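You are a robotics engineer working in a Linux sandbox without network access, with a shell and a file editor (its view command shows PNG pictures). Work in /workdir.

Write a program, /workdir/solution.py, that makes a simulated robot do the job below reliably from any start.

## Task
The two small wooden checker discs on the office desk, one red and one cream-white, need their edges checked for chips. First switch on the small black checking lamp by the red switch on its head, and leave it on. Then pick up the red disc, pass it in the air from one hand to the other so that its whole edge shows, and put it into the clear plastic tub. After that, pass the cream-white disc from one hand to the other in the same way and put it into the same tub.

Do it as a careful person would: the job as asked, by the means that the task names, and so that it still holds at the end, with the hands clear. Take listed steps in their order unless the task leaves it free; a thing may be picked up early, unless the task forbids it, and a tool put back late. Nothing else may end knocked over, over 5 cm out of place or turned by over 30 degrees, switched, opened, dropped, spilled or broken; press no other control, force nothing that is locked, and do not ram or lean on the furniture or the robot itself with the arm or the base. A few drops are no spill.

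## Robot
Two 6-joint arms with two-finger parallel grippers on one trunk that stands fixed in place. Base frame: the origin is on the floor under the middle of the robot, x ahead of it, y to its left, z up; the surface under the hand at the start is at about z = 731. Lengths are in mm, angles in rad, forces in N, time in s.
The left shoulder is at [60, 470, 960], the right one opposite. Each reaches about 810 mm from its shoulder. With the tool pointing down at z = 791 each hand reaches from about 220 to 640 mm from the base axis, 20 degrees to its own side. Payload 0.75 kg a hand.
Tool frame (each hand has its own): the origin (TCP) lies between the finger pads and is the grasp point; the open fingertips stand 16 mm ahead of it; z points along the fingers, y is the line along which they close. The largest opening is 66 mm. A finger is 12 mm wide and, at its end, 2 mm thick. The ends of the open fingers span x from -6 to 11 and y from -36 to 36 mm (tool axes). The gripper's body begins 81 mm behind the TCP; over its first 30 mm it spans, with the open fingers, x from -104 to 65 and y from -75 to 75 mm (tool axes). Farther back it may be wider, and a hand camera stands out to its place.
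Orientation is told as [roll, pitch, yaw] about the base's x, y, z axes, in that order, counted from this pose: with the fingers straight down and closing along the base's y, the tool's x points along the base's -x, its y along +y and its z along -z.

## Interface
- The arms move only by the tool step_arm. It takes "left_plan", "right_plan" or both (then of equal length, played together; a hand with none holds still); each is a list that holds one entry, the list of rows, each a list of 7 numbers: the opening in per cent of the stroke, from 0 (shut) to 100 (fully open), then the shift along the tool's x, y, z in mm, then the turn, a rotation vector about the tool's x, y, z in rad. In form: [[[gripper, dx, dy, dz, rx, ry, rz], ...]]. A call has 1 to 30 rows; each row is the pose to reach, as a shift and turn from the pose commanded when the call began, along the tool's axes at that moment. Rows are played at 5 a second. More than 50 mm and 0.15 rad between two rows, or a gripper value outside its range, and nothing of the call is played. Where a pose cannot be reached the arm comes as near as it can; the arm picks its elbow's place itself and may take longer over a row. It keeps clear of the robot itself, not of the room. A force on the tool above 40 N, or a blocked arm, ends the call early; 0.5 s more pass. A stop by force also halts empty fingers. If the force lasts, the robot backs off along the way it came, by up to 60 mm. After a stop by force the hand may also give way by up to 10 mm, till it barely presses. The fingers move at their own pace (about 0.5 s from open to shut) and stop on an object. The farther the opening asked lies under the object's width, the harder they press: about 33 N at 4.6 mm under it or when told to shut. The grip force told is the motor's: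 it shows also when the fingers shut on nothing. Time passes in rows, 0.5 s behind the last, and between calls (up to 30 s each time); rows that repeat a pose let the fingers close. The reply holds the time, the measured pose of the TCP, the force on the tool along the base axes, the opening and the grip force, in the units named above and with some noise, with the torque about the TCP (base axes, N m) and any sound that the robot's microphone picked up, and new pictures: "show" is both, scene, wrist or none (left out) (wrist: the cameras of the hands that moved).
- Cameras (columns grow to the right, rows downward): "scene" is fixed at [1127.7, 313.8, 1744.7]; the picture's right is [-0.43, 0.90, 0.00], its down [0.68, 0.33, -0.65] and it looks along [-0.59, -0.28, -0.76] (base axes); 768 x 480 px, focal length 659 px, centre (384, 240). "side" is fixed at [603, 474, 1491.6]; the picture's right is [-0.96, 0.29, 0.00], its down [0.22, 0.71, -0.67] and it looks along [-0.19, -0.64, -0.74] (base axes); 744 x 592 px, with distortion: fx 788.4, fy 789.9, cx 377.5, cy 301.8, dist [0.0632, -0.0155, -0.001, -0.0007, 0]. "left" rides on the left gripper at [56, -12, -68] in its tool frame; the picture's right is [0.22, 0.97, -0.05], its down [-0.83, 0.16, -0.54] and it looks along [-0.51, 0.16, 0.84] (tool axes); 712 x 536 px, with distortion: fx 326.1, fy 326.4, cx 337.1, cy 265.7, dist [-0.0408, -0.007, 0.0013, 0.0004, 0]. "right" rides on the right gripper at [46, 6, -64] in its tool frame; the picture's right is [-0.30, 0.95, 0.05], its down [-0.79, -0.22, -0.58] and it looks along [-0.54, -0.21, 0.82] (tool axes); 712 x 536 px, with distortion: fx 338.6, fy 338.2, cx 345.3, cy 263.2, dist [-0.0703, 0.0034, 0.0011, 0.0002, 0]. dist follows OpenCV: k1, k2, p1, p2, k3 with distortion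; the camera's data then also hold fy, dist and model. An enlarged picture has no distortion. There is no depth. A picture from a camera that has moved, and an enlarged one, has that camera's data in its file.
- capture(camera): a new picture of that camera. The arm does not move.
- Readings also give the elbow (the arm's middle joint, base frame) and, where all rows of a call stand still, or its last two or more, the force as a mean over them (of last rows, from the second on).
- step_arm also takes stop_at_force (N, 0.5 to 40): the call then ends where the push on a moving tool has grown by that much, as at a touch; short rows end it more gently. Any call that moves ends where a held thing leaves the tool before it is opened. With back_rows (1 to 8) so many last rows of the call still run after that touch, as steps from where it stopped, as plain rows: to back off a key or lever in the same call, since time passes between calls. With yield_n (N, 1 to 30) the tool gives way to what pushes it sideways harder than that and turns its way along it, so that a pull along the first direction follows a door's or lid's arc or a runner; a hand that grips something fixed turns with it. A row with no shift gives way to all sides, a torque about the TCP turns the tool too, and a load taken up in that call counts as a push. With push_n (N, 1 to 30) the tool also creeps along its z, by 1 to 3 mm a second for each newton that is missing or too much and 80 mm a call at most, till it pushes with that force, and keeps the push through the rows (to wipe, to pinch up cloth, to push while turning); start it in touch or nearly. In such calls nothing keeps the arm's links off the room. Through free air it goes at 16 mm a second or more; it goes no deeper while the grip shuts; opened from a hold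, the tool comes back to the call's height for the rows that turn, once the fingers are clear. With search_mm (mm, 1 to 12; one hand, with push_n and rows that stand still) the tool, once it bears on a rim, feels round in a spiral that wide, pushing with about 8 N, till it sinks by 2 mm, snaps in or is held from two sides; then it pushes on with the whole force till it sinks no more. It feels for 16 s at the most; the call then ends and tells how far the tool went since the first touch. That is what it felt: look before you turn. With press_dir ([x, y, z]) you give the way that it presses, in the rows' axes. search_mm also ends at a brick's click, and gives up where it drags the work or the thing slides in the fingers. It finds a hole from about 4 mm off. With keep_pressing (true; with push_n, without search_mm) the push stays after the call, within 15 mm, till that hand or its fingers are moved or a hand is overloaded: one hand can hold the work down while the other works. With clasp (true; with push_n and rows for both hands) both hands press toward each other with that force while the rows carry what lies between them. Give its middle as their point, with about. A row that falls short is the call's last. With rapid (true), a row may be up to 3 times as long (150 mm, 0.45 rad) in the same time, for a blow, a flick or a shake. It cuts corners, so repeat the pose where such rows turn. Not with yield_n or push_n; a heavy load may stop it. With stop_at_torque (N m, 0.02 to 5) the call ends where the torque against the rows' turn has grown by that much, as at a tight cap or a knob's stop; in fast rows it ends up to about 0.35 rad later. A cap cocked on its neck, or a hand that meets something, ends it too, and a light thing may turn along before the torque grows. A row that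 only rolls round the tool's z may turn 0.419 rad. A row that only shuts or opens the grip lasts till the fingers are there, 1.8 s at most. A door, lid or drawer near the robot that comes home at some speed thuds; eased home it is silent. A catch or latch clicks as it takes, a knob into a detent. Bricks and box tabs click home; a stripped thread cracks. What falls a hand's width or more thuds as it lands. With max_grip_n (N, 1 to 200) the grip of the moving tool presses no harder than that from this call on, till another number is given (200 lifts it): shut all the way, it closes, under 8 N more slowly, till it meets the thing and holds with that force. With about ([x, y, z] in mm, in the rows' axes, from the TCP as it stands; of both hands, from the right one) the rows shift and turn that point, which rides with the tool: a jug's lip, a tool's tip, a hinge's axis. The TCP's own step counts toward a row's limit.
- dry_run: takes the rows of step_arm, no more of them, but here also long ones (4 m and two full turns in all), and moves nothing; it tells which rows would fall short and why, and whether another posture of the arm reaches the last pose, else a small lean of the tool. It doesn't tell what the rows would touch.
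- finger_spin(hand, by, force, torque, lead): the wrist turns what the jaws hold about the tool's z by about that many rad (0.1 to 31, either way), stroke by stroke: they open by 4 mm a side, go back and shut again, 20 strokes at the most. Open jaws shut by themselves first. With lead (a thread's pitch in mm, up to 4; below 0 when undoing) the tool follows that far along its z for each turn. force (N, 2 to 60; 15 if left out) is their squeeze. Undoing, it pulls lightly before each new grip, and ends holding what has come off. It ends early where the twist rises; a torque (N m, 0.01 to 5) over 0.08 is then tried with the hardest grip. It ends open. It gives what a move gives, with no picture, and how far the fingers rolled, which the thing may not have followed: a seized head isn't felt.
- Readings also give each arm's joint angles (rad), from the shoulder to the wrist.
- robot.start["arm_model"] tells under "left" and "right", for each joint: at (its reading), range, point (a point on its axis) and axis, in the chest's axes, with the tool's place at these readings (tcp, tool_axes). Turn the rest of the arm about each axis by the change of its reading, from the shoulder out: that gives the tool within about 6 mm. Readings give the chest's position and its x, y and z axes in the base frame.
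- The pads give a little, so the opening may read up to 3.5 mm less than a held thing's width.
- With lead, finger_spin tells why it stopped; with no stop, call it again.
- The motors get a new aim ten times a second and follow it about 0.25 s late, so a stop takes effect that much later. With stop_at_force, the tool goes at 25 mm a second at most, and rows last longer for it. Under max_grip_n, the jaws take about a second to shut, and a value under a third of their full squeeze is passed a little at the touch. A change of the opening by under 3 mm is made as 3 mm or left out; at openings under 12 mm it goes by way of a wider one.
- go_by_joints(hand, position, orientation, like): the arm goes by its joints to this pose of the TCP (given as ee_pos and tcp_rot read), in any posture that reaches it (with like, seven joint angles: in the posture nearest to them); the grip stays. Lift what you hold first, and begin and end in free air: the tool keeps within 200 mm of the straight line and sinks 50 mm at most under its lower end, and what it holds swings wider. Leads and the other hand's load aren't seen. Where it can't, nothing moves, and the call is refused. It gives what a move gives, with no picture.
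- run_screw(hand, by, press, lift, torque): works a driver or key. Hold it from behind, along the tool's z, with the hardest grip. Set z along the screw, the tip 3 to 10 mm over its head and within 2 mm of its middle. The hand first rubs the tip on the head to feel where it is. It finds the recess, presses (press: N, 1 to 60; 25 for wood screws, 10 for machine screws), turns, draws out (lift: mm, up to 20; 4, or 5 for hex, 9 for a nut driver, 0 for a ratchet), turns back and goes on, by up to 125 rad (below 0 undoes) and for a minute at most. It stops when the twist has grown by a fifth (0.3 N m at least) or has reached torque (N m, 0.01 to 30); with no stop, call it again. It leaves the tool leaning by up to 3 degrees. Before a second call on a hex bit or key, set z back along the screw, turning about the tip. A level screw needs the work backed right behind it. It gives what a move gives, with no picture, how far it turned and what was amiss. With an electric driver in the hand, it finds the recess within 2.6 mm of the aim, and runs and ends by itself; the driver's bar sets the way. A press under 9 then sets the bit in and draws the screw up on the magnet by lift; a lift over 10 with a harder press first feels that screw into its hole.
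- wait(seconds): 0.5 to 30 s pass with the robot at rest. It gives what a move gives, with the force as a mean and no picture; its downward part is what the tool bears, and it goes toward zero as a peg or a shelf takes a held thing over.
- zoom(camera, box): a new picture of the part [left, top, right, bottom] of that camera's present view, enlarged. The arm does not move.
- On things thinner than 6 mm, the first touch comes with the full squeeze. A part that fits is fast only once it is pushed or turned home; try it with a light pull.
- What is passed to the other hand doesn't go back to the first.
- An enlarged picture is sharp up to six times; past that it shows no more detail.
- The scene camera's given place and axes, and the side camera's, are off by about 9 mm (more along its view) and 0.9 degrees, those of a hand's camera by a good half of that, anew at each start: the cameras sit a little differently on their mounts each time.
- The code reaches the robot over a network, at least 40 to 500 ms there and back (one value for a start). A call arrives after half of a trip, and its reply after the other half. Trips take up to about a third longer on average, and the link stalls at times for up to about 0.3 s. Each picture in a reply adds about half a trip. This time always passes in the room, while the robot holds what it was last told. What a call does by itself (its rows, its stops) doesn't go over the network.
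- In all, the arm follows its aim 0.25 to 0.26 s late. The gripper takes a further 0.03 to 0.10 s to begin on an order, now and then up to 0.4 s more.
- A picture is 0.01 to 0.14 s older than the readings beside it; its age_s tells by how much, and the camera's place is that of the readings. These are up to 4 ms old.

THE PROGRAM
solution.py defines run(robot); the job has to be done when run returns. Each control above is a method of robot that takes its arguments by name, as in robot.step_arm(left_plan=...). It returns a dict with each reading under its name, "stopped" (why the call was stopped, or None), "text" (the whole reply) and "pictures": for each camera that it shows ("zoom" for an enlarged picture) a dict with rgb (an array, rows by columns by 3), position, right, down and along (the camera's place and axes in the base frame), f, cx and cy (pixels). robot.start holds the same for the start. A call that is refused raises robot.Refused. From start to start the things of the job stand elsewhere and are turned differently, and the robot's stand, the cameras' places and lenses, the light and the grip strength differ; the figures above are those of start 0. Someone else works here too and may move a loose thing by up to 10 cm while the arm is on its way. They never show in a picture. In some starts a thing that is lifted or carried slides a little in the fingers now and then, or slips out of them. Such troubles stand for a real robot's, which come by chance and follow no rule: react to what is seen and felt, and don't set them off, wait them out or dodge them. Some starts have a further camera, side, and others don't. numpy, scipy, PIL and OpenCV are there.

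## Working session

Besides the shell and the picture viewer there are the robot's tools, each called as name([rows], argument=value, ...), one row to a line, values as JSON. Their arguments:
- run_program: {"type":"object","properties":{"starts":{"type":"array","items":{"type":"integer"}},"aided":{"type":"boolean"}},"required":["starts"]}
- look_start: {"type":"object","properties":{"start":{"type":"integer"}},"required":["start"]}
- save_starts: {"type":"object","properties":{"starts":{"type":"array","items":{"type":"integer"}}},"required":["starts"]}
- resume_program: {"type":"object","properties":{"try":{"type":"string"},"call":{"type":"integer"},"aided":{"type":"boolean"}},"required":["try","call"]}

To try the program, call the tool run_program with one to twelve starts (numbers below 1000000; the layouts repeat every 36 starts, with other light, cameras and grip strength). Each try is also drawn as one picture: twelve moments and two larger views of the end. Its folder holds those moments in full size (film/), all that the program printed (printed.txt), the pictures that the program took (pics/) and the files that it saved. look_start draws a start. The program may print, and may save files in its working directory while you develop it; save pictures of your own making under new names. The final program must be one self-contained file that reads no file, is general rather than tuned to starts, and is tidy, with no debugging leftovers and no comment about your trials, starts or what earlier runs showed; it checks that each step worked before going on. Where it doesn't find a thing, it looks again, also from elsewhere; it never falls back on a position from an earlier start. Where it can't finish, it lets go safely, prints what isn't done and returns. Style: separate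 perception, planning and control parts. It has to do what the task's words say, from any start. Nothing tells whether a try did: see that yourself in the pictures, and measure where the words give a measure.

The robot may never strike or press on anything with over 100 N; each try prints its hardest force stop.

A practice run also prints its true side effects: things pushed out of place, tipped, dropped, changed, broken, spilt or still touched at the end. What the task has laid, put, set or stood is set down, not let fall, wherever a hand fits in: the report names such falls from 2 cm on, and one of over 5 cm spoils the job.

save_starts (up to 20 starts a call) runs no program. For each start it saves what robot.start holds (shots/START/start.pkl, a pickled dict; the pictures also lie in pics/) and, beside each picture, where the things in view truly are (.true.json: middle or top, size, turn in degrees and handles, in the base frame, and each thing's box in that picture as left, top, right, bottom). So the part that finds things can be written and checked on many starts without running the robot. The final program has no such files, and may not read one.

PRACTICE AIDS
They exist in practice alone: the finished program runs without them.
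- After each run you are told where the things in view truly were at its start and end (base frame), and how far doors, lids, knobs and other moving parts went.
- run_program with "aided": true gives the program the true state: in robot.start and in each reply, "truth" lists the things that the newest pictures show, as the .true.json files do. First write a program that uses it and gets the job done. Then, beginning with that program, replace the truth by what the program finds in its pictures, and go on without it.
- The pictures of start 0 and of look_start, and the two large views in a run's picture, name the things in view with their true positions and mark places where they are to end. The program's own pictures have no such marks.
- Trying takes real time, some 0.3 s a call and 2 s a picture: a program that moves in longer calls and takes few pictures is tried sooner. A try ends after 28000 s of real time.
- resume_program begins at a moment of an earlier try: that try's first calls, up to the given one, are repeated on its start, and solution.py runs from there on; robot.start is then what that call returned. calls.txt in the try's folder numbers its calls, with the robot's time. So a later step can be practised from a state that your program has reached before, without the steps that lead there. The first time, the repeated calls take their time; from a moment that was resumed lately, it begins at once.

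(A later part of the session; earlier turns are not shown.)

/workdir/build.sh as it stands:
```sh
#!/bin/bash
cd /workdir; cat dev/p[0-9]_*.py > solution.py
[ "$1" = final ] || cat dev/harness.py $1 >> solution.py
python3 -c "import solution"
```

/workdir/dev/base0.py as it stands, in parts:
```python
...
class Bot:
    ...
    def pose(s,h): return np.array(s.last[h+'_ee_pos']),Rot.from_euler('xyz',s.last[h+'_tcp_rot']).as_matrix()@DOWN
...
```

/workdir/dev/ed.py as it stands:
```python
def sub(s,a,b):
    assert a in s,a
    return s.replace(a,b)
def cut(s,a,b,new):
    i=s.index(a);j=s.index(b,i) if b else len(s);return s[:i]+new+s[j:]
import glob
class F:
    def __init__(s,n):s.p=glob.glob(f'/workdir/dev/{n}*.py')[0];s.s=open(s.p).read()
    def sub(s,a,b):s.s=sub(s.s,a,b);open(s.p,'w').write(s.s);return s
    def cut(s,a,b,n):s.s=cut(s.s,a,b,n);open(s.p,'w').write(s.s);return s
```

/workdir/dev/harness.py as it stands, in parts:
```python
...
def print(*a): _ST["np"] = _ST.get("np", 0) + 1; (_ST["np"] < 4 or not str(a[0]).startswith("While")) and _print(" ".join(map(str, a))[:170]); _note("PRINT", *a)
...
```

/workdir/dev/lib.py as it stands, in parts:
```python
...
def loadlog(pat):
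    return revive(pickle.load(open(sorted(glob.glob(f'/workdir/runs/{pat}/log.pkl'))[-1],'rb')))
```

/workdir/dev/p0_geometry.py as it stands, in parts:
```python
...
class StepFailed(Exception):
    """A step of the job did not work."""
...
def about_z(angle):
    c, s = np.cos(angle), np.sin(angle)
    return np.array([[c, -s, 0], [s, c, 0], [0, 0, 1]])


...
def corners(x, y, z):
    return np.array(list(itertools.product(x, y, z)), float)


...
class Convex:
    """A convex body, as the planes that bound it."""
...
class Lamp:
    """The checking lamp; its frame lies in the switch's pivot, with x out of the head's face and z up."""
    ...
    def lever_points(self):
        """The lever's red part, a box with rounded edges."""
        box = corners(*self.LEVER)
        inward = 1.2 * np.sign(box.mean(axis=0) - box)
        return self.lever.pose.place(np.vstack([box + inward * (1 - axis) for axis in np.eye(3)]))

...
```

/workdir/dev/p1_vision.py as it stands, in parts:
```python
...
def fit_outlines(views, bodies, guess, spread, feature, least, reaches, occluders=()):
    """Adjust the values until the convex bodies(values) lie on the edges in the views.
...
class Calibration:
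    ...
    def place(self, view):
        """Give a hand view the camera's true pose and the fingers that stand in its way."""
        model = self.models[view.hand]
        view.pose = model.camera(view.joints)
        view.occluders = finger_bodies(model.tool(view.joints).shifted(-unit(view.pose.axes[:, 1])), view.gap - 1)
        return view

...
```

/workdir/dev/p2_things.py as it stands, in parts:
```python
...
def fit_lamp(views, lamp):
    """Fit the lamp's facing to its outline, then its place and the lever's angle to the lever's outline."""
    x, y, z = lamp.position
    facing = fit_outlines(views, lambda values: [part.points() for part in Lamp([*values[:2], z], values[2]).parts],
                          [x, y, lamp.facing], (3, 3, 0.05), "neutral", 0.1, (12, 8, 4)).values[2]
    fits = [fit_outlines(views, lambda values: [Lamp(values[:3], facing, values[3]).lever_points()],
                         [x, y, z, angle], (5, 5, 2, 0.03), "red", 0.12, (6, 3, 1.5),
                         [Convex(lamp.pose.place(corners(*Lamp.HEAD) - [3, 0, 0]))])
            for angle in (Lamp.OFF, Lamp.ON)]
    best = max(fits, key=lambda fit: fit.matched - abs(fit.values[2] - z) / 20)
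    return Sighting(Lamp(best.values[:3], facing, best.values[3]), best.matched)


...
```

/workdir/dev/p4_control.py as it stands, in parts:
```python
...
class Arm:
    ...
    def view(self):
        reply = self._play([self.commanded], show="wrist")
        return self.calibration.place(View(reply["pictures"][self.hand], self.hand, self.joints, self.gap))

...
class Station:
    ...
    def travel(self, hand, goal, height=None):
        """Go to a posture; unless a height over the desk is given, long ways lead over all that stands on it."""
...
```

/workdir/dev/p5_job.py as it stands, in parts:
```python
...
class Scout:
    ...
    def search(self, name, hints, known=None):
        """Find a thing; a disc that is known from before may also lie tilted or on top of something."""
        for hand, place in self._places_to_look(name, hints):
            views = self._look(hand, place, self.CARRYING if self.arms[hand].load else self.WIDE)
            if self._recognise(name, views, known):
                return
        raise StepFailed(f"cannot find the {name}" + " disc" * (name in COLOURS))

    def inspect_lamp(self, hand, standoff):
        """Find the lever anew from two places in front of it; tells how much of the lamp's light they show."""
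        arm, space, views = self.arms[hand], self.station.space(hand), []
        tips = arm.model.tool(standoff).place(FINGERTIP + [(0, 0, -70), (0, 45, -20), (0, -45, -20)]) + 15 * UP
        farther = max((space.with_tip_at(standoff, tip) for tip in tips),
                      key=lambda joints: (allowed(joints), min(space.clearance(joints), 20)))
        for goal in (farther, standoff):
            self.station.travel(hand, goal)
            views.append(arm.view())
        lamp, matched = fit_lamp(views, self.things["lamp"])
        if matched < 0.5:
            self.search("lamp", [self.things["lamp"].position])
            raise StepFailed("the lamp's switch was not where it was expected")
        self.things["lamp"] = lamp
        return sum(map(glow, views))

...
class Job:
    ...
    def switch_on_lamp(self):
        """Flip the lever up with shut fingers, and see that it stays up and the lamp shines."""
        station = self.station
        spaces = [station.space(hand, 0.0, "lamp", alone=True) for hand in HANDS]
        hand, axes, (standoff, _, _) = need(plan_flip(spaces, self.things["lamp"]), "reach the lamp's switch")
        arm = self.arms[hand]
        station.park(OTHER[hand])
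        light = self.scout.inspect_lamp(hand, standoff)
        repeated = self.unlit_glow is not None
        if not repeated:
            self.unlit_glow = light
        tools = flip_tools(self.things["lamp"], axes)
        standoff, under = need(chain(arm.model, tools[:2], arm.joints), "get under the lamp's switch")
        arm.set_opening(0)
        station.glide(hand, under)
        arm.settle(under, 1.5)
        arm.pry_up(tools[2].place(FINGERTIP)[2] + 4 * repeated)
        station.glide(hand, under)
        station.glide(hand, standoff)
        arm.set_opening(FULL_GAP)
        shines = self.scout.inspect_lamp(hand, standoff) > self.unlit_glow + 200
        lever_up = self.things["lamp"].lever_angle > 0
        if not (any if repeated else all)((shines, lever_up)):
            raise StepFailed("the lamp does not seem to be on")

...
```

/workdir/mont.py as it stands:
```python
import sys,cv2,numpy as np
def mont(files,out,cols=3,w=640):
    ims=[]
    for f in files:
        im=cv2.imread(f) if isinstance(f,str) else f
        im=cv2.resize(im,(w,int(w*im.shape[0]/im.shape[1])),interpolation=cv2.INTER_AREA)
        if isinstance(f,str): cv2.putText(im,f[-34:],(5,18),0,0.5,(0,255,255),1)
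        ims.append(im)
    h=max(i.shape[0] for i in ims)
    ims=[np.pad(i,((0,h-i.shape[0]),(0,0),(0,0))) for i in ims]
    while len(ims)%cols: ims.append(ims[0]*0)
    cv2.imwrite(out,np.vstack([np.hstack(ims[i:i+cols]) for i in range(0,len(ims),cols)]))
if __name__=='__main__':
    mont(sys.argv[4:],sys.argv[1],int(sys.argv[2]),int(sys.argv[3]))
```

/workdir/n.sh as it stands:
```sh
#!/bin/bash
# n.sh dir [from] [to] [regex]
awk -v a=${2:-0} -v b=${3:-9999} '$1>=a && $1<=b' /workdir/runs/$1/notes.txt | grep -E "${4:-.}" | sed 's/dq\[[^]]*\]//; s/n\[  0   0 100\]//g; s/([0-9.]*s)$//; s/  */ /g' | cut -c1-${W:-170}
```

```bash
cd /workdir && cat > /tmp/r8.py <<'EOF'
exec(open('dev/lib.py').read())
for d in sorted(glob.glob('runs/019*')+glob.glob('runs/02*')):
    L=[e for e in loadlog(d[5:]) if e[0]=='fit_lamp' and len(e[2][0])==2][:2];o=d[5:].ljust(17)
    for e in L:
        views,lamp=e[2];x,y,z=lamp.position;facing=e[4].thing.facing
        fits = [fit_outlines(views, lambda values: [Lamp(values[:3], facing, values[3]).lever_points()],
                         [x, y, z, angle], (5, 5, 2, 0.03), "red", 0.12, (6, 3, 1.5),
                         [Convex(lamp.pose.place(corners(*Lamp.HEAD) - [3, 0, 0]))]) for angle in (Lamp.OFF, Lamp.ON)]
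        o+=' | g%6d'%sum(map(glow,views))+''.join(' %.2f d%4.1f a%3.0f;'%(f.matched,np.linalg.norm(f.values[:3]-lamp.position),np.degrees(f.values[3])) for f in fits)
    print(o)
EOF
python3 /tmp/r8.py
```

```text
019_start24       | g     0 0.92 d 1.4 a-27; 0.19 d 1.6 a 26; | g 14232 0.79 d15.1 a-24; 0.97 d 6.3 a 31;
019_start28       | g    14 0.98 d 5.2 a-28; 0.26 d 8.6 a 24; | g 12032 0.66 d12.2 a-23; 0.83 d 3.4 a 26;
019_start29       | g     0 0.92 d13.9 a-25; 0.43 d 3.9 a 30; | g 15793 0.29 d 2.9 a-28; 0.97 d 5.2 a 28;
019_start30       | g     0 0.95 d 1.1 a-30; 0.27 d 3.5 a 25; | g 10576 0.77 d12.1 a-23; 0.82 d 4.1 a 26;
019_start31       | g    31 0.97 d 1.9 a-30; 0.26 d 3.0 a 24; | g  9735 0.73 d11.1 a-23; 0.82 d 4.5 a 25;
019_start32       | g     0 0.94 d 1.7 a-26; 0.41 d 6.3 a 28; | g 10015 0.31 d 4.0 a-24; 0.89 d 3.5 a 26;
019_start34       | g     4 0.93 d 2.4 a-28; 0.27 d 3.1 a 26; | g 10765 0.67 d11.1 a-23; 0.96 d 6.5 a 31;
019_start35       | g    25 0.99 d 1.5 a-25; 0.40 d 7.2 a 28; | g  7803 0.38 d 4.8 a-24; 0.89 d 3.2 a 25;
020_start1001     | g     0 0.96 d 2.1 a-27; 0.36 d 5.7 a 24; | g 26063 0.26 d11.0 a-25; 0.89 d 5.5 a 26;
020_start123404   | g     0 1.00 d 1.3 a-26; 0.44 d 6.6 a 26; | g 13557 0.33 d 3.0 a-25; 0.95 d 4.1 a 29;
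020_start29       | g     0 0.98 d12.5 a-26; 0.43 d 1.9 a 29; | g 15387 0.30 d 3.1 a-28; 0.95 d 4.1 a 28;
020_start34       | g     4 0.95 d 3.2 a-28; 0.30 d 6.1 a 24; | g 13729 0.70 d10.9 a-23; 0.93 d 5.8 a 31;
020_start5302     | g     0 0.98 d 1.8 a-29; 0.68 d26.1 a 27; | g 15162 0.75 d15.5 a-25; 0.81 d 3.9 a 24;
020_start654305   | g     0 0.99 d 1.0 a-27; 0.41 d 8.8 a 25; | g  8671 0.32 d 5.3 a-19; 0.95 d 4.4 a 28;
020_start77003    | g     0 1.00 d 5.8 a-26; 0.34 d 9.7 a 25; | g 10009 0.31 d 2.4 a-25; 0.92 d 4.1 a 28;
020_start999906   | g     0 0.90 d 1.1 a-25; 0.21 d 1.0 a 26; | g 13434 0.76 d12.7 a-23; 0.94 d 5.0 a 31;
021_start123404   | g     0 1.00 d 2.3 a-26; 0.41 d 7.6 a 25; | g 13597 0.33 d 3.9 a-25; 0.91 d 3.7 a 26;
021_start16       | g     4 1.00 d 1.7 a-27; 0.40 d 6.6 a 25; | g  7938 0.38 d 2.7 a-20; 0.97 d 3.6 a 27;
021_start29       | g     0 0.99 d 1.6 a-28; 0.28 d 6.7 a 26; | g 15159 0.31 d 4.0 a-24; 0.94 d 6.5 a 29;
021_start654305   | g     0 1.00 d 1.3 a-27; 0.43 d 8.8 a 25; | g  8627 0.35 d 4.8 a-19; 0.95 d 3.5 a 28;
021_start77003    | g     0 1.00 d 0.6 a-26; 0.42 d 6.5 a 27; | g  9618 0.35 d 4.0 a-24; 0.92 d 3.4 a 25;
022_start10802    | g     1 0.93 d 2.9 a-30; 0.59 d25.0 a 27; | g 15786 0.77 d13.9 a-24; 0.83 d 4.9 a 27;
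022_start14403    | g     0 0.99 d 4.4 a-30; 0.42 d 5.6 a 28; | g  8848 0.60 d11.4 a-25; 0.81 d 4.2 a 25;
022_start18004    | g     0 0.90 d 1.7 a-26; 0.19 d 1.2 a 26; | g 11981 0.79 d15.6 a-24; 0.99 d 7.0 a 32;
022_start21606    | g     0 0.95 d 1.5 a-29; 0.60 d24.5 a 27; | g  6214 0.71 d14.0 a-24; 0.82 d 3.8 a 25;
022_start25207    | g     0 0.95 d 1.5 a-29; 0.60 d24.3 a 26; | g  5590 0.76 d12.3 a-23; 0.81 d 3.5 a 25;
022_start28808    | g     0 0.99 d 2.7 a-30; 0.38 d 5.0 a 25; | g 11967 0.68 d11.5 a-22; 0.85 d 4.4 a 26;
022_start32409    | g     0 1.00 d 3.1 a-30; 0.47 d 7.7 a 27; | g  9619 0.69 d 7.8 a-23; 0.85 d 4.8 a 26;
022_start3600     | g     0 1.00 d 1.3 a-26; 0.41 d 7.8 a 28; | g 11315 0.28 d 3.8 a-25; 0.93 d 3.2 a 27;
022_start36010    | g     0 0.94 d 2.2 a-29; 0.20 d 1.2 a 25; | g 13914 0.79 d13.9 a-24; 0.83 d 4.7 a 28;
022_start7201     | g     0 1.00 d 2.9 a-31; 0.65 d25.8 a 27; | g  3868 0.64 d 8.4 a-22; 0.82 d 3.7 a 24;
023_start10802    | g     1 0.95 d 3.2 a-29; 0.57 d24.6 a 27; | g 15933 0.75 d16.2 a-24; 0.83 d 4.1 a 26;
023_start14403    | g     0 1.00 d 3.5 a-28; 0.33 d 6.9 a 25; | g  8021 0.60 d12.3 a-24; 0.82 d 3.9 a 26;
023_start18004    | g     0 0.90 d 3.4 a-26; 0.16 d 2.2 a 25; | g 15196 0.81 d14.4 a-23; 0.98 d 7.6 a 32;
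023_start7201     | g     0 0.89 d 1.4 a-26; 0.42 d 7.2 a 26; | g  5445 0.56 d11.4 a-23; 0.96 d 5.5 a 30;
024_start16       | g     1 0.98 d 2.4 a-26; 0.41 d 8.3 a 23; | g  7823 0.36 d 3.1 a-20; 0.97 d 3.0 a 27;
024_start25207    | g     0 0.95 d 1.9 a-29; 0.62 d24.8 a 27; | g  5564 0.77 d12.3 a-23; 0.81 d 3.5 a 25;
024_start28808    | g     0 1.00 d 3.0 a-30; 0.40 d 7.8 a 27; | g 11736 0.64 d11.6 a-22; 0.85 d 4.7 a 26;
024_start654305   | g     0 1.00 d 3.0 a-27; 0.42 d 9.0 a 26; | g  8607 0.32 d 5.1 a-19; 0.95 d 5.3 a 28;
025_start21       | g     0 0.99 d 3.0 a-26; 0.49 d 7.8 a 27; | g  6578 0.47 d 3.9 a-27; 0.98 d 3.4 a 25;
025_start24       | g     0 1.00 d 2.5 a-35; 0.20 d 0.8 a 26; | g 14495 0.77 d15.8 a-24; 0.81 d 5.6 a 23;
025_start29       | g     0 0.96 d 1.9 a-28; 0.33 d 6.9 a 28; | g 11803 0.33 d 2.7 a-29; 0.89 d 5.4 a 26;
025_start654305   | g     0 1.00 d 1.9 a-27; 0.43 d 8.9 a 26; | g  8620 0.34 d 4.7 a-19; 0.95 d 4.6 a 28;
```

```bash
cd /workdir && cat > /tmp/e7.py <<'EOF'
exec(open('dev/ed.py').read())
F('p2').sub("fit.matched - abs(fit.values[2] - z) / 20)","fit.matched - np.linalg.norm(fit.values[:3] - lamp.position) / 50)")
p5=F('p5')
p5.cut("        shines = self.scout.inspect_lamp(",'            raise StepFailed("the lamp does not','''        shines = self.scout.inspect_lamp(hand, standoff) > 2 * self.unlit_glow + 200
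        if not (shines or (repeated and self.things["lamp"].lever_angle > 0)):
''')
p5.sub('"""Flip the lever up with shut fingers, and see that it stays up and the lamp shines."""','"""Flip the lever up with shut fingers; the lamp must then shine or, after a second go, the lever stay up."""')
EOF
python3 /tmp/e7.py; W=150 ./n.sh 025_start29 105 130 . | grep -v find_ | cut -c1-150
```

```text
105 266.4 TRUE checker [525. 119. 930.]
105 266.4 #76 fit_tub 0.91 tub [607.5 81.3 733.2] s1.014 
105 266.4 #77 plan_release q[ 34 69 31 3 51 102] 
105 266.4 #78 plan_peek [0.6 1.1 0.5 0.1 1.3 1.8] 
107 280.9 follow left miss 0.9 d[ 0.3 -0.7 0.4] tip[592.2 91.4 94.1] F[-30 20 -2]
107 280.9 > recheck_tub left
108 281.9 TRUE checker [592. 91. 830.]
108 281.9 #79 fit_held_disc 0.80 red [ 0.4 0.2 13.4] r15.2 n[ 0 -100 -1] 
108 281.9 #80 fit_tub 0.97 tub [608. 80.7 733.2] s1.005 
109 284.0 follow left miss 0.6 d[ 0.2 0.3 -0.4] tip[592.3 91.5 94.2] F[-12 9 0]
110 287.8 follow left miss 6.4 d[-2.1 0.5 -5.8] tip[627.5 64.9 23.4] F[ 15 -10 2]
111 289.8 set_opening left 17.0 -> 17.4
112 293.8 follow left miss 7.2 d[ 1.6 -0.7 6.6] tip[593.7 90.5 101.3] F[ 28 -19 -3]
112 293.8 > trace red
112 293.8 > look_into_tub left
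112 293.8 > _look left
113 295.4 !! stopped in row 4 (left hand): the force on the tool passed its limit at 40 N (the readings are from after the stop); the commanded pose i
115 297.6 !! stopped in row 3 (left hand): the force on the tool passed its limit at 40 N (the readings are from after the stop); the commanded pose i
117 300.7 !! stopped in row 6 (left hand): the force on the tool passed its limit at 40 N (the readings are from after the stop); the commanded pose i
119 303.0 !! stopped in row 3 (left hand): the force on the tool passed its limit at 40 N (the readings are from after the stop); the commanded pose i
121 308.1 follow left miss 6.2 d[0.9 0.1 6. ] tip[599.5 93.5 239.1] F[ 32 -21 7]
123 320.4 follow left miss 6.8 d[-0.4 0.7 -6.6] tip[568. 135.1 134.1] F[13 -9 4]
124 324.7 follow left miss 5.9 d[0.8 0.7 5.7] tip[576.1 131.3 198.6] F[ 19 -11 1]
125 330.9 follow left miss 2.8 d[-1.1 0.8 -2.5] tip[557.9 151.6 153.1] F[10 -6 5]
126 334.8 follow left miss 4.3 d[1.3 0.9 4. ] tip[565.1 149.1 211.2] F[ 19 -10 1]
127 340.8 follow left miss 2.8 d[-0.5 1.2 -2.4] tip[549. 168.4 167.9] F[ 8 -6 5]
128 344.5 follow left miss 0.8 d[-0.1 0.2 0.8] tip[553.8 165.9 217.6] F[ 2 -1 -6]
129 350.3 follow left miss 2.7 d[-2.2 0.3 -1.3] tip[537.8 184. 183.8] F[ 8 -4 6]
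130 351.3 TRUE checker [631. 68. 750.]
```

```bash
cd /workdir && cat dev/scan.py; cat > dev/moved.py <<'EOF'
import glob,re,json,sys,numpy as np
for d in sorted(glob.glob('runs/'+sys.argv[1])):
    try:t=open(d+'/notes.txt').read()
    except Exception:continue
    k=int(d.split('start')[1]);T=json.load(open(f'shots/{k%36}/pics/000_scene.true.json'))['things']
    P=np.array([o['centre'][:2] for o in T if o['name']=='checker' or 'tub' in o['name']]);o=[]
    for n,pat in (('red','fit_resting_disc \S+ red'),('white','fit_resting_disc \S+ white'),('tub','fit_tub \S+ tub')):
        m=re.search(pat+r' \[([^\]]*)\]',t)
        if m:
            e=np.linalg.norm(P-np.array(m[1].split(),float)[:2],axis=1).min()
            if e>18:o.append(f'{n} {e:.0f}')
    if o:print(d,o)
EOF
python3 dev/moved.py '0*'
```

```text
import glob,re,sys,numpy as np
for d in sorted(sum((glob.glob('/workdir/runs/'+p) for p in sys.argv[1:]),[])):
    last={};out=[];held=None
    for l in open(d+'/notes.txt'):
        if '> shove' in l: out.append('shove')
        if '> reach_round' in l: last['go']=1
        if '> trace' in l: last['go']=0;held=None
        m=re.search(r'(fit_resting_disc|find_discs_like|fit_tub|fit_lamp) \[?([\d.]+) (red|white|tub|lamp) \[([^]]*)\]',l)
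        if m and (m[1]!='find_discs_like' or last.get('go')):
            p=np.array(m[4].split(),float)
            if m[3] in last and np.linalg.norm(p-last[m[3]])>5: out.append('%s@%s moved %.0f'%(m[3],l.split()[0],np.linalg.norm(p-last[m[3]])))
            if float(m[2])<0.75: out.append('%s@%s low %s'%(m[3],l.split()[0],m[2]))
            last[m[3]]=p
        m=re.search(r'fit_held_disc ([-\d.]+) (red|white) \[([^]]*)\] r[\d.]+ n\[([^]]*)\]',l)
        if m:
            p=np.array(m[3].split(),float);k=abs(int(m[4].split()[1]))>70
            if held and held[0]==k and np.linalg.norm(p-held[1])>2.5: out.append('slide@%s %.1f'%(l.split()[0],np.linalg.norm(p-held[1])))
            if float(m[1])<0.8: out.append('held@%s low %s'%(l.split()[0],m[1]))
            held=(k,p)
        if '> search' in l and 'tub' not in l: out.append('search '+l.split()[-1]+'@'+l.split()[0])
    if out:print(d.split('/')[-1],'; '.join(out[:7]))/workdir/dev/moved.py:7: SyntaxWarning: invalid escape sequence '\S'
  for n,pat in (('red','fit_resting_disc \S+ red'),('white','fit_resting_disc \S+ white'),('tub','fit_tub \S+ tub')):
/workdir/dev/moved.py:7: SyntaxWarning: invalid escape sequence '\S'
  for n,pat in (('red','fit_resting_disc \S+ red'),('white','fit_resting_disc \S+ white'),('tub','fit_tub \S+ tub')):
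/workdir/dev/moved.py:7: SyntaxWarning: invalid escape sequence '\S'
  for n,pat in (('red','fit_resting_disc \S+ red'),('white','fit_resting_disc \S+ white'),('tub','fit_tub \S+ tub')):
```

```bash
cd /workdir && cat > /tmp/r9.py <<'EOF'
exec(open('dev/lib.py').read())
S=[];W=[];rng=np.random.default_rng(0)
for d in sorted(glob.glob('runs/02*')):
    for e in [e for e in loadlog(d[5:]) if e[0]=='fit_lamp' and len(e[2][0])==2][:2]:
        views,lamp=e[2];S.append(fit_lamp(views[:1],lamp).score)
        W.append(fit_lamp(views[:1],Lamp(lamp.position+about_z(rng.uniform(0,6.3))@[rng.uniform(30,100),0,0],lamp.facing)).score)
print(np.sort(S)[:12],np.sort(W)[-12:],len(S))
EOF
python3 /tmp/r9.py
```

```text
[0.56 0.79 0.79 0.81 0.81 0.81 0.81 0.81 0.81 0.81 0.81 0.81] [0.53 0.54 0.54 0.58 0.6  0.6  0.62 0.67 0.76 0.88 0.9  1.  ] 70
```

```bash
cd /workdir && cat > /tmp/e8.py <<'EOF'
exec(open('dev/ed.py').read())
p5=F('p5')
p5.cut("        for goal in (farther, standoff):",'        return sum(map(glow','''        known = self.things["lamp"]
        for goal in (farther, standoff):
            self.station.travel(hand, goal)
            views.append(arm.view())
            lamp, matched = fit_lamp(views, known)
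            if matched < 0.5:
                self.search("lamp", [known.position])
                if goal is standoff or np.linalg.norm(self.things["lamp"].position - known.position) > 12:
                    raise StepFailed("the lamp's switch was not where it was expected")
        self.things["lamp"] = lamp
''')
EOF
python3 /tmp/e8.py; ./build.sh; python3 -c "print([k%36 for k in (411,8112,90013,250214,612015,731016+1,842058,953047)])"
```

```text
[15, 12, 13, 14, 15, 1, 18, 19]
```

run_program(starts=[407,8112,90013,250214,612015,731033,842058,953047,14403,500024])

```text
start 407: the program ran to its end; ended at 306 s after 121 calls; force stops 0; side effects: none; picture: runs/026_start407/film.png
truly, at the start (base frame, mm): bill lamp switch middle [593.0, -34.0, 877.0], turned to -25.0 degrees (shut -25.0, open 25.0); checker middle [388.0, -67.0, 736.0], turned -126.0 degrees; clear deli tub middle [674.0, 274.0, 764.0], turned -127.0 degrees; checker middle [526.0, -177.0, 736.0], turned -113.0 degrees
truly, at the end (base frame, mm): bill lamp switch middle [593.0, -34.0, 889.0], turned to 25.0 degrees (shut -25.0, open 25.0); checker middle [689.0, 274.0, 739.0], turned -24.0 degrees; clear deli tub middle [674.0, 274.0, 764.0], turned -127.0 degrees; checker middle [681.0, 272.0, 748.0], turned -46.0 degrees; spare knob middle [658.0, -507.0, 974.0], turned -154.0 degrees; top right spares cabinet drawer middle [626.0, -608.0, 979.0], slid to 0.0 (shut 0.0, open 125.0); rubber foot middle [611.0, -595.0, 897.0], turned -99.0 degrees; second right spares cabinet drawer middle [626.0, -608.0, 906.0], slid to 0.0 (shut 0.0, open 125.0); top third spares cabinet drawer middle [689.0, -534.0, 979.0], slid to 0.0 (shut 0.0, open 125.0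)
truly, parts that move: bill lamp switch turns from -25 (shut) to 25 (open) degrees: -25 at the start, -25 to 25 on the way, 25 at the end; top office desk drawer slides from 0 (shut) to 525 (open) mm: 0 at the start, 0 to 0 on the way, 0 at the end; top second spares cabinet drawer slides from 0 (shut) to 125 (open) mm: 0 at the start, 0 to 0 on the way, 0 at the end; second second spares cabinet drawer slides from 0 (shut) to 125 (open) mm: 0 at the start, 0 to 0 on the way, 0 at the end; top left spares cabinet drawer slides from 0 (shut) to 125 (open) mm: 0 at the start, 0 to 0 on the way, 0 at the end; top third spares cabinet drawer slides from 0 (shut) to 125 (open) mm: 0 at the start, 0 to 0 on the way, 0 at the end; second left spares cabinet drawer slides from 0 (shut) to 125 (open) mm: 0 at the start, 0 to 0 on the way, 0 at the end; second third spares cabinet drawer slides from 0 (shut) to 125 (open) mm: 0 at the start, 0 to 0 on the way, 0 at the end
The lamp is on and both discs are in the tub.
calls 121 clock 305.8

start 8112: the program ran to its end; ended at 269 s after 118 calls; force stops 0; side effects: none; picture: runs/026_start8112/film.png
truly, at the start (base frame, mm): bill lamp switch middle [622.0, -62.0, 878.0], turned to -25.0 degrees (shut -25.0, open 25.0); checker middle [402.0, -52.0, 737.0], turned 143.0 degrees; clear deli tub middle [640.0, 168.0, 767.0], turned -158.0 degrees; checker middle [408.0, -180.0, 737.0], turned 34.0 degrees
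truly, at the end (base frame, mm): bill lamp switch middle [622.0, -62.0, 890.0], turned to 25.0 degrees (shut -25.0, open 25.0); checker middle [660.0, 164.0, 741.0], turned -103.0 degrees; clear deli tub middle [640.0, 168.0, 767.0], turned -158.0 degrees; checker middle [660.0, 162.0, 749.0], turned 149.0 degrees; top right spares cabinet drawer middle [593.0, -636.0, 980.0], slid to 0.0 (shut 0.0, open 125.0); rubber foot middle [579.0, -622.0, 898.0], turned -106.0 degrees; second right spares cabinet drawer middle [593.0, -636.0, 907.0], slid to 0.0 (shut 0.0, open 125.0)
truly, parts that move: bill lamp switch turns from -25 (shut) to 25 (open) degrees: -25 at the start, -25 to 25 on the way, 25 at the end; top office desk drawer slides from 0 (shut) to 525 (open) mm: 0 at the start, 0 to 0 on the way, 0 at the end; top right spares cabinet drawer slides from 0 (shut) to 125 (open) mm: 0 at the start, 0 to 0 on the way, 0 at the end; second right spares cabinet drawer slides from 0 (shut) to 125 (open) mm: 0 at the start, 0 to 0 on the way, 0 at the end; top third spares cabinet drawer slides from 0 (shut) to 125 (open) mm: 0 at the start, 0 to 0 on the way, 0 at the end; desk phone nine key slides from 0 (shut) to 2 (open) mm: -0 at the start, -0 to -0 on the way, -0 at the end; desk phone zero key slides from 0 (shut) to 2 (open) mm: -0 at the start, -0 to -0 on the way, -0 at the end; third left spares cabinet drawer slides from 0 (shut) to 125 (open) mm: 0 at the start, 0 to 0 on the way, 0 at the end
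The lamp is on and both discs are in the tub.
calls 118 clock 269.1

start 90013: the program ran to its end; ended at 297 s after 122 calls; force stops 0; side effects: none; picture: runs/026_start90013/film.png
truly, at the start (base frame, mm): bill lamp switch middle [621.0, -71.0, 885.0], turned to -25.0 degrees (shut -25.0, open 25.0); checker middle [298.0, -127.0, 744.0], turned -86.0 degrees; clear deli tub middle [673.0, 173.0, 773.0], turned -132.0 degrees; checker middle [562.0, -206.0, 744.0], turned -44.0 degrees
truly, at the end (base frame, mm): bill lamp switch middle [621.0, -71.0, 897.0], turned to 25.0 degrees (shut -25.0, open 25.0); checker middle [696.0, 149.0, 758.0], turned 54.0 degrees; clear deli tub middle [675.0, 172.0, 773.0], turned -132.0 degrees; checker middle [649.0, 158.0, 758.0], turned 84.0 degrees; spare knob middle [624.0, -562.0, 982.0], turned -159.0 degrees; rubber foot middle [576.0, -630.0, 905.0], turned -106.0 degrees; top right spares cabinet drawer middle [589.0, -645.0, 987.0], slid to 0.0 (shut 0.0, open 125.0); second right spares cabinet drawer middle [589.0, -645.0, 914.0], slid to 0.0 (shut 0.0, open 125.0); top third spares cabinet drawer middle [660.0, -579.0, 987.0], slid to 0.0 (shut 0.0, open 125.0); spare knob middle [662.0, -581.0, 982.0], turned -104.0 degrees
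truly, parts that move: bill lamp switch turns from -25 (shut) to 25 (open) degrees: -25 at the start, -25 to 25 on the way, 25 at the end; top office desk drawer slides from 0 (shut) to 525 (open) mm: 0 at the start, 0 to 0 on the way, 0 at the end; top second spares cabinet drawer slides from 0 (shut) to 125 (open) mm: 0 at the start, 0 to 0 on the way, 0 at the end; second second spares cabinet drawer slides from 0 (shut) to 125 (open) mm: 0 at the start, 0 to 0 on the way, 0 at the end; top third spares cabinet drawer slides from 0 (shut) to 125 (open) mm: 0 at the start, 0 to 0 on the way, 0 at the end; top left spares cabinet drawer slides from 0 (shut) to 125 (open) mm: 0 at the start, 0 to 0 on the way, 0 at the end; second third spares cabinet drawer slides from 0 (shut) to 125 (open) mm: 0 at the start, 0 to 0 on the way, 0 at the end; second left spares cabinet drawer slides from 0 (shut) to 125 (open) mm: 0 at the start, 0 to 0 on the way, 0 at the end
The lamp is on and both discs are in the tub.
calls 122 clock 297.3

start 250214: the program ran to its end; ended at 363 s after 129 calls; force stops 0; side effects: none; picture: runs/026_start250214/film.png
truly, at the start (base frame, mm): bill lamp switch middle [489.0, 413.0, 873.0], turned to -25.0 degrees (shut -25.0, open 25.0); checker middle [512.0, 107.0, 732.0], turned 151.0 degrees; clear deli tub middle [339.0, 777.0, 761.0], turned 175.0 degrees; checker middle [407.0, 234.0, 732.0], turned 78.0 degrees; desk phone nine key middle [512.0, 697.0, 771.0], slid to -0.0 (shut 0.0, open 2.0)
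truly, at the end (base frame, mm): bill lamp switch middle [489.0, 413.0, 885.0], turned to 25.0 degrees (shut -25.0, open 25.0); checker middle [350.0, 804.0, 749.0], turned -33.0 degrees; clear deli tub middle [339.0, 777.0, 761.0], turned 175.0 degrees; checker middle [355.0, 781.0, 749.0], turned -46.0 degrees
truly, parts that move: bill lamp switch turns from -25 (shut) to 25 (open) degrees: -25 at the start, -25 to 25 on the way, 25 at the end; desk phone nine key slides from 0 (shut) to 2 (open) mm: -0 at the start, -0 to -0 on the way, -0 at the end; top office desk drawer slides from 0 (shut) to 525 (open) mm: 0 at the start, 0 to 0 on the way, 0 at the end; top right spares cabinet drawer slides from 0 (shut) to 125 (open) mm: 0 at the start, 0 to 0 on the way, 0 at the end; second right spares cabinet drawer slides from 0 (shut) to 125 (open) mm: 0 at the start, 0 to 0 on the way, 0 at the end; top second spares cabinet drawer slides from 0 (shut) to 125 (open) mm: 0 at the start, 0 to 0 on the way, 0 at the end; top left spares cabinet drawer slides from 0 (shut) to 125 (open) mm: 0 at the start, 0 to 0 on the way, 0 at the end; second second spares cabinet drawer slides from 0 (shut) to 125 (open) mm: 0 at the start, 0 to 0 on the way, 0 at the end
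The lamp is on and both discs are in the tub.
calls 129 clock 363.1

start 612015: the program ran to its end; ended at 300 s after 121 calls; force stops 0; side effects: none; picture: runs/026_start612015/film.png
truly, at the start (base frame, mm): bill lamp switch middle [625.0, -92.0, 872.0], turned to -25.0 degrees (shut -25.0, open 25.0); checker middle [455.0, -237.0, 730.0], turned -42.0 degrees; clear deli tub middle [710.0, 204.0, 760.0], turned 150.0 degrees; checker middle [410.0, -107.0, 730.0], turned -162.0 degrees
truly, at the end (base frame, mm): bill lamp switch middle [625.0, -92.0, 884.0], turned to 25.0 degrees (shut -25.0, open 25.0); checker middle [715.0, 222.0, 747.0], turned 160.0 degrees; clear deli tub middle [709.0, 205.0, 760.0], turned 149.0 degrees; checker middle [713.0, 208.0, 747.0], turned -22.0 degrees; spare knob middle [638.0, -562.0, 969.0], turned 173.0 degrees; top right spares cabinet drawer middle [586.0, -666.0, 974.0], slid to 0.0 (shut 0.0, open 125.0); rubber foot middle [572.0, -651.0, 892.0], turned -107.0 degrees; top third spares cabinet drawer middle [657.0, -600.0, 974.0], slid to 0.0 (shut 0.0, open 125.0)
truly, parts that move: bill lamp switch turns from -25 (shut) to 25 (open) degrees: -25 at the start, -25 to 25 on the way, 25 at the end; top office desk drawer slides from 0 (shut) to 525 (open) mm: 0 at the start, 0 to 0 on the way, 0 at the end; top second spares cabinet drawer slides from 0 (shut) to 125 (open) mm: 0 at the start, 0 to 0 on the way, 0 at the end; second second spares cabinet drawer slides from 0 (shut) to 125 (open) mm: 0 at the start, 0 to 0 on the way, 0 at the end; top third spares cabinet drawer slides from 0 (shut) to 125 (open) mm: 0 at the start, 0 to 0 on the way, 0 at the end;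 top left spares cabinet drawer slides from 0 (shut) to 125 (open) mm: 0 at the start, 0 to 0 on the way, 0 at the end; second third spares cabinet drawer slides from 0 (shut) to 125 (open) mm: 0 at the start, 0 to 0 on the way, 0 at the end; second left spares cabinet drawer slides from 0 (shut) to 125 (open) mm: 0 at the start, 0 to 0 on the way, 0 at the end
The lamp is on and both discs are in the tub.
calls 121 clock 299.6

start 731033: the program ran to its end; ended at 265 s after 117 calls; force stops 0; side effects: none; picture: runs/026_start731033/film.png
truly, at the start (base frame, mm): bill lamp switch middle [608.0, -64.0, 875.0], turned to -25.0 degrees (shut -25.0, open 25.0); checker middle [296.0, -287.0, 734.0], turned -33.0 degrees; clear deli tub middle [693.0, 229.0, 762.0], turned -146.0 degrees; checker middle [349.0, -106.0, 734.0], turned 85.0 degrees
truly, at the end (base frame, mm): bill lamp switch middle [608.0, -64.0, 887.0], turned to 25.0 degrees (shut -25.0, open 25.0); checker middle [720.0, 228.0, 751.0], turned 80.0 degrees; clear deli tub middle [693.0, 229.0, 762.0], turned -146.0 degrees; checker middle [693.0, 203.0, 751.0], turned 155.0 degrees; top right spares cabinet drawer middle [580.0, -639.0, 977.0], slid to 0.0 (shut 0.0, open 125.0); rubber foot middle [566.0, -624.0, 895.0], turned -105.0 degrees; top third spares cabinet drawer middle [651.0, -572.0, 977.0], slid to 0.0 (shut 0.0, open 125.0); second right spares cabinet drawer middle [580.0, -639.0, 904.0], slid to 0.0 (shut 0.0, open 125.0); second third spares cabinet drawer middle [651.0, -572.0, 904.0], slid to 0.0 (shut 0.0, open 125.0)
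truly, parts that move: bill lamp switch turns from -25 (shut) to 25 (open) degrees: -25 at the start, -25 to 25 on the way, 25 at the end; top office desk drawer slides from 0 (shut) to 525 (open) mm: 0 at the start, 0 to 0 on the way, 0 at the end; top third spares cabinet drawer slides from 0 (shut) to 125 (open) mm: 0 at the start, 0 to 0 on the way, 0 at the end; top second spares cabinet drawer slides from 0 (shut) to 125 (open) mm: 0 at the start, 0 to 0 on the way, 0 at the end; second third spares cabinet drawer slides from 0 (shut) to 125 (open) mm: 0 at the start, 0 to 0 on the way, 0 at the end; second second spares cabinet drawer slides from 0 (shut) to 125 (open) mm: 0 at the start, 0 to 0 on the way, 0 at the end; top right spares cabinet drawer slides from 0 (shut) to 125 (open) mm: 0 at the start, 0 to 0 on the way, 0 at the end; second right spares cabinet drawer slides from 0 (shut) to 125 (open) mm: 0 at the start, 0 to 0 on the way, 0 at the end
The lamp is on and both discs are in the tub.
calls 117 clock 264.5

start 842058: the program ran to its end; ended at 314 s after 119 calls; force stops 0; side effects: none; picture: runs/026_start842058/film.png
truly, at the start (base frame, mm): bill lamp switch middle [518.0, 299.0, 879.0], turned to -25.0 degrees (shut -25.0, open 25.0); checker middle [358.0, 4.0, 738.0], turned -170.0 degrees; clear deli tub middle [398.0, 606.0, 767.0], turned -111.0 degrees; checker middle [558.0, 109.0, 738.0], turned 38.0 degrees; desk phone zero key middle [574.0, 583.0, 772.0], slid to -0.0 (shut 0.0, open 2.0)
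truly, at the end (base frame, mm): bill lamp switch middle [518.0, 299.0, 891.0], turned to 25.0 degrees (shut -25.0, open 25.0); checker middle [425.0, 601.0, 754.0], turned -83.0 degrees; clear deli tub middle [398.0, 607.0, 767.0], turned -111.0 degrees; checker middle [400.0, 630.0, 754.0], turned 127.0 degrees
truly, parts that move: bill lamp switch turns from -25 (shut) to 25 (open) degrees: -25 at the start, -25 to 25 on the way, 25 at the end; desk phone zero key slides from 0 (shut) to 2 (open) mm: -0 at the start, -0 to -0 on the way, -0 at the end; top office desk drawer slides from 0 (shut) to 525 (open) mm: 0 at the start, 0 to 0 on the way, 0 at the end; top right spares cabinet drawer slides from 0 (shut) to 125 (open) mm: 0 at the start, 0 to 0 on the way, 0 at the end; top third spares cabinet drawer slides from 0 (shut) to 125 (open) mm: 0 at the start, 0 to 0 on the way, 0 at the end; second right spares cabinet drawer slides from 0 (shut) to 125 (open) mm: 0 at the start, 0 to 0 on the way, 0 at the end; second third spares cabinet drawer slides from 0 (shut) to 125 (open) mm: 0 at the start, 0 to 0 on the way, 0 at the end; third right spares cabinet drawer slides from 0 (shut) to 125 (open) mm: 0 at the start, 0 to 0 on the way, 0 at the end
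The lamp is on and both discs are in the tub.
calls 119 clock 313.9

start 953047: the program ran to its end; ended at 277 s after 118 calls; force stops 0; side effects: none; picture: runs/026_start953047/film.png
truly, at the start (base frame, mm): bill lamp switch middle [510.0, 332.0, 878.0], turned to -25.0 degrees (shut -25.0, open 25.0); checker middle [393.0, 39.0, 736.0], turned -106.0 degrees; clear deli tub middle [390.0, 698.0, 765.0], turned 92.0 degrees; checker middle [341.0, 145.0, 736.0], turned -91.0 degrees
truly, at the end (base frame, mm): bill lamp switch middle [510.0, 332.0, 890.0], turned to 25.0 degrees (shut -25.0, open 25.0); checker middle [418.0, 696.0, 751.0], turned 108.0 degrees; clear deli tub middle [390.0, 698.0, 765.0], turned 92.0 degrees; checker middle [385.0, 725.0, 751.0], turned -18.0 degrees
truly, parts that move: bill lamp switch turns from -25 (shut) to 25 (open) degrees: -25 at the start, -25 to 25 on the way, 25 at the end; top office desk drawer slides from 0 (shut) to 525 (open) mm: 0 at the start, 0 to 0 on the way, 0 at the end; top right spares cabinet drawer slides from 0 (shut) to 125 (open) mm: 0 at the start, 0 to 0 on the way, 0 at the end; second right spares cabinet drawer slides from 0 (shut) to 125 (open) mm: 0 at the start, 0 to 0 on the way, 0 at the end; top third spares cabinet drawer slides from 0 (shut) to 125 (open) mm: 0 at the start, 0 to 0 on the way, 0 at the end; desk phone zero key slides from 0 (shut) to 2 (open) mm: -0 at the start, -0 to -0 on the way, -0 at the end; desk phone nine key slides from 0 (shut) to 2 (open) mm: -0 at the start, -0 to -0 on the way, -0 at the end; third left spares cabinet drawer slides from 0 (shut) to 125 (open) mm: 0 at the start, 0 to 0 on the way, 0 at the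 end
The lamp is on and both discs are in the tub.
calls 118 clock 276.8

start 14403: the program ran to its end; ended at 276 s after 117 calls; force stops 0; side effects: none; picture: runs/026_start14403/film.png
truly, at the start (base frame, mm): bill lamp switch middle [530.0, -141.0, 876.0], turned to -25.0 degrees (shut -25.0, open 25.0); checker middle [314.0, -346.0, 734.0], turned -112.0 degrees; clear deli tub middle [535.0, 42.0, 764.0], turned -143.0 degrees; checker middle [396.0, -132.0, 734.0], turned 150.0 degrees; spare knob middle [549.0, -603.0, 973.0], turned -172.0 degrees; hose fitting middle [666.0, -512.0, 902.0], turned -76.0 degrees; top second spares cabinet drawer middle [634.0, -584.0, 978.0], slid to 0.0 (shut 0.0, open 125.0); top left spares cabinet drawer middle [706.0, -519.0, 978.0], slid to 0.0 (shut 0.0, open 125.0); star nozzle middle [595.0, -556.0, 823.0], turned -80.0 degrees; second second spares cabinet drawer middle [634.0, -584.0, 905.0], slid to 0.0 (shut 0.0, open 125.0); second left spares cabinet drawer middle [706.0, -519.0, 905.0], slid to 0.0 (shut 0.0, open 125.0); top third spares cabinet drawer middle [563.0, -650.0, 978.0], slid to 0.0 (shut 0.0, open 125.0); hose fitting middle [707.0, -521.0, 902.0], turned -80.0 degrees; spare knob middle [564.0, -652.0, 973.0], turned -105.0 degrees; second third spares cabinet drawer middle [563.0, -650.0, 905.0], slid to 0.0 (shut 0.0, open 125.0); third second spares cabinet drawer middle [634.0, -584.0, 832.0], slid to 0.0 (shut 0.0, open 125.0)
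truly, at the end (base frame, mm): bill lamp switch middle [530.0, -141.0, 888.0], turned to 25.0 degrees (shut -25.0, open 25.0); checker middle [561.0, 27.0, 752.0], turned 52.0 degrees; clear deli tub middle [535.0, 42.0, 764.0], turned -143.0 degrees; checker middle [523.0, 19.0, 751.0], turned 149.0 degrees; spare knob middle [549.0, -603.0, 973.0], turned -172.0 degrees; top third spares cabinet drawer middle [563.0, -650.0, 978.0], slid to 0.0 (shut 0.0, open 125.0); spare knob middle [564.0, -652.0, 973.0], turned -105.0 degrees; top right spares cabinet drawer middle [491.0, -715.0, 978.0], slid to 0.0 (shut 0.0, open 125.0); rubber foot middle [477.0, -700.0, 896.0], turned -107.0 degrees; top second spares cabinet drawer middle [634.0, -584.0, 978.0], slid to 0.0 (shut 0.0, open 125.0); second third spares cabinet drawer middle [563.0, -650.0, 905.0], slid to 0.0 (shut 0.0, open 125.0); star nozzle middle [595.0, -556.0, 823.0], turned -80.0 degrees; second right spares cabinet drawer middle [491.0, -715.0, 905.0], slid to 0.0 (shut 0.0, open 125.0); second second spares cabinet drawer middle [634.0, -584.0, 905.0], slid to 0.0 (shut 0.0, open 125.0); tap washer middle [549.0, -634.0, 817.0], turned 149.0 degrees
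truly, parts that move: bill lamp switch turns from -25 (shut) to 25 (open) degrees: -25 at the start, -25 to 25 on the way, 25 at the end; top second spares cabinet drawer slides from 0 (shut) to 125 (open) mm: 0 at the start, 0 to 0 on the way, 0 at the end; top left spares cabinet drawer slides from 0 (shut) to 125 (open) mm: 0 at the start, 0 to 0 on the way, 0 at the end; second second spares cabinet drawer slides from 0 (shut) to 125 (open) mm: 0 at the start, 0 to 0 on the way, 0 at the end; second left spares cabinet drawer slides from 0 (shut) to 125 (open) mm: 0 at the start, 0 to 0 on the way, 0 at the end; top third spares cabinet drawer slides from 0 (shut) to 125 (open) mm: 0 at the start, 0 to 0 on the way, 0 at the end; second third spares cabinet drawer slides from 0 (shut) to 125 (open) mm: 0 at the start, 0 to 0 on the way, 0 at the end; third second spares cabinet drawer slides from 0 (shut) to 125 (open) mm: 0 at the start, 0 to 0 on the way, 0 at the end
The lamp is on and both discs are in the tub.
calls 117 clock 275.9

start 500024: the program ran to its end; ended at 296 s after 120 calls; force stops 0; side effects: none; picture: runs/026_start500024/film.png
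truly, at the start (base frame, mm): bill lamp switch middle [602.0, -102.0, 882.0], turned to -25.0 degrees (shut -25.0, open 25.0); checker middle [314.0, -110.0, 740.0], turned -123.0 degrees; clear deli tub middle [613.0, 96.0, 768.0], turned 76.0 degrees; checker middle [525.0, -194.0, 740.0], turned -49.0 degrees
truly, at the end (base frame, mm): bill lamp switch middle [602.0, -102.0, 893.0], turned to 25.0 degrees (shut -25.0, open 25.0); checker middle [630.0, 81.0, 755.0], turned -109.0 degrees; clear deli tub middle [612.0, 98.0, 768.0], turned 77.0 degrees; checker middle [601.0, 88.0, 755.0], turned -26.0 degrees; spare knob middle [609.0, -580.0, 978.0], turned -161.0 degrees; top right spares cabinet drawer middle [565.0, -676.0, 983.0], slid to 0.0 (shut 0.0, open 125.0); rubber foot middle [552.0, -661.0, 901.0], turned -106.0 degrees; top third spares cabinet drawer middle [637.0, -610.0, 983.0], slid to 0.0 (shut 0.0, open 125.0); spare knob middle [638.0, -613.0, 978.0], turned -105.0 degrees; second right spares cabinet drawer middle [565.0, -676.0, 910.0], slid to 0.0 (shut 0.0, open 125.0)
truly, parts that move: bill lamp switch turns from -25 (shut) to 25 (open) degrees: -25 at the start, -25 to 25 on the way, 25 at the end; top office desk drawer slides from 0 (shut) to 525 (open) mm: 0 at the start, 0 to 0 on the way, 0 at the end; top second spares cabinet drawer slides from 0 (shut) to 125 (open) mm: 0 at the start, 0 to 0 on the way, 0 at the end; top left spares cabinet drawer slides from 0 (shut) to 125 (open) mm: 0 at the start, 0 to 0 on the way, 0 at the end; second second spares cabinet drawer slides from 0 (shut) to 125 (open) mm: 0 at the start, 0 to 0 on the way, 0 at the end; second left spares cabinet drawer slides from 0 (shut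) to 125 (open) mm: 0 at the start, 0 to 0 on the way, 0 at the end; top third spares cabinet drawer slides from 0 (shut) to 125 (open) mm: 0 at the start, 0 to 0 on the way, 0 at the end; top right spares cabinet drawer slides from 0 (shut) to 125 (open) mm: 0 at the start, 0 to 0 on the way, 0 at the end
The lamp is on and both discs are in the tub.
calls 120 clock 295.9
```

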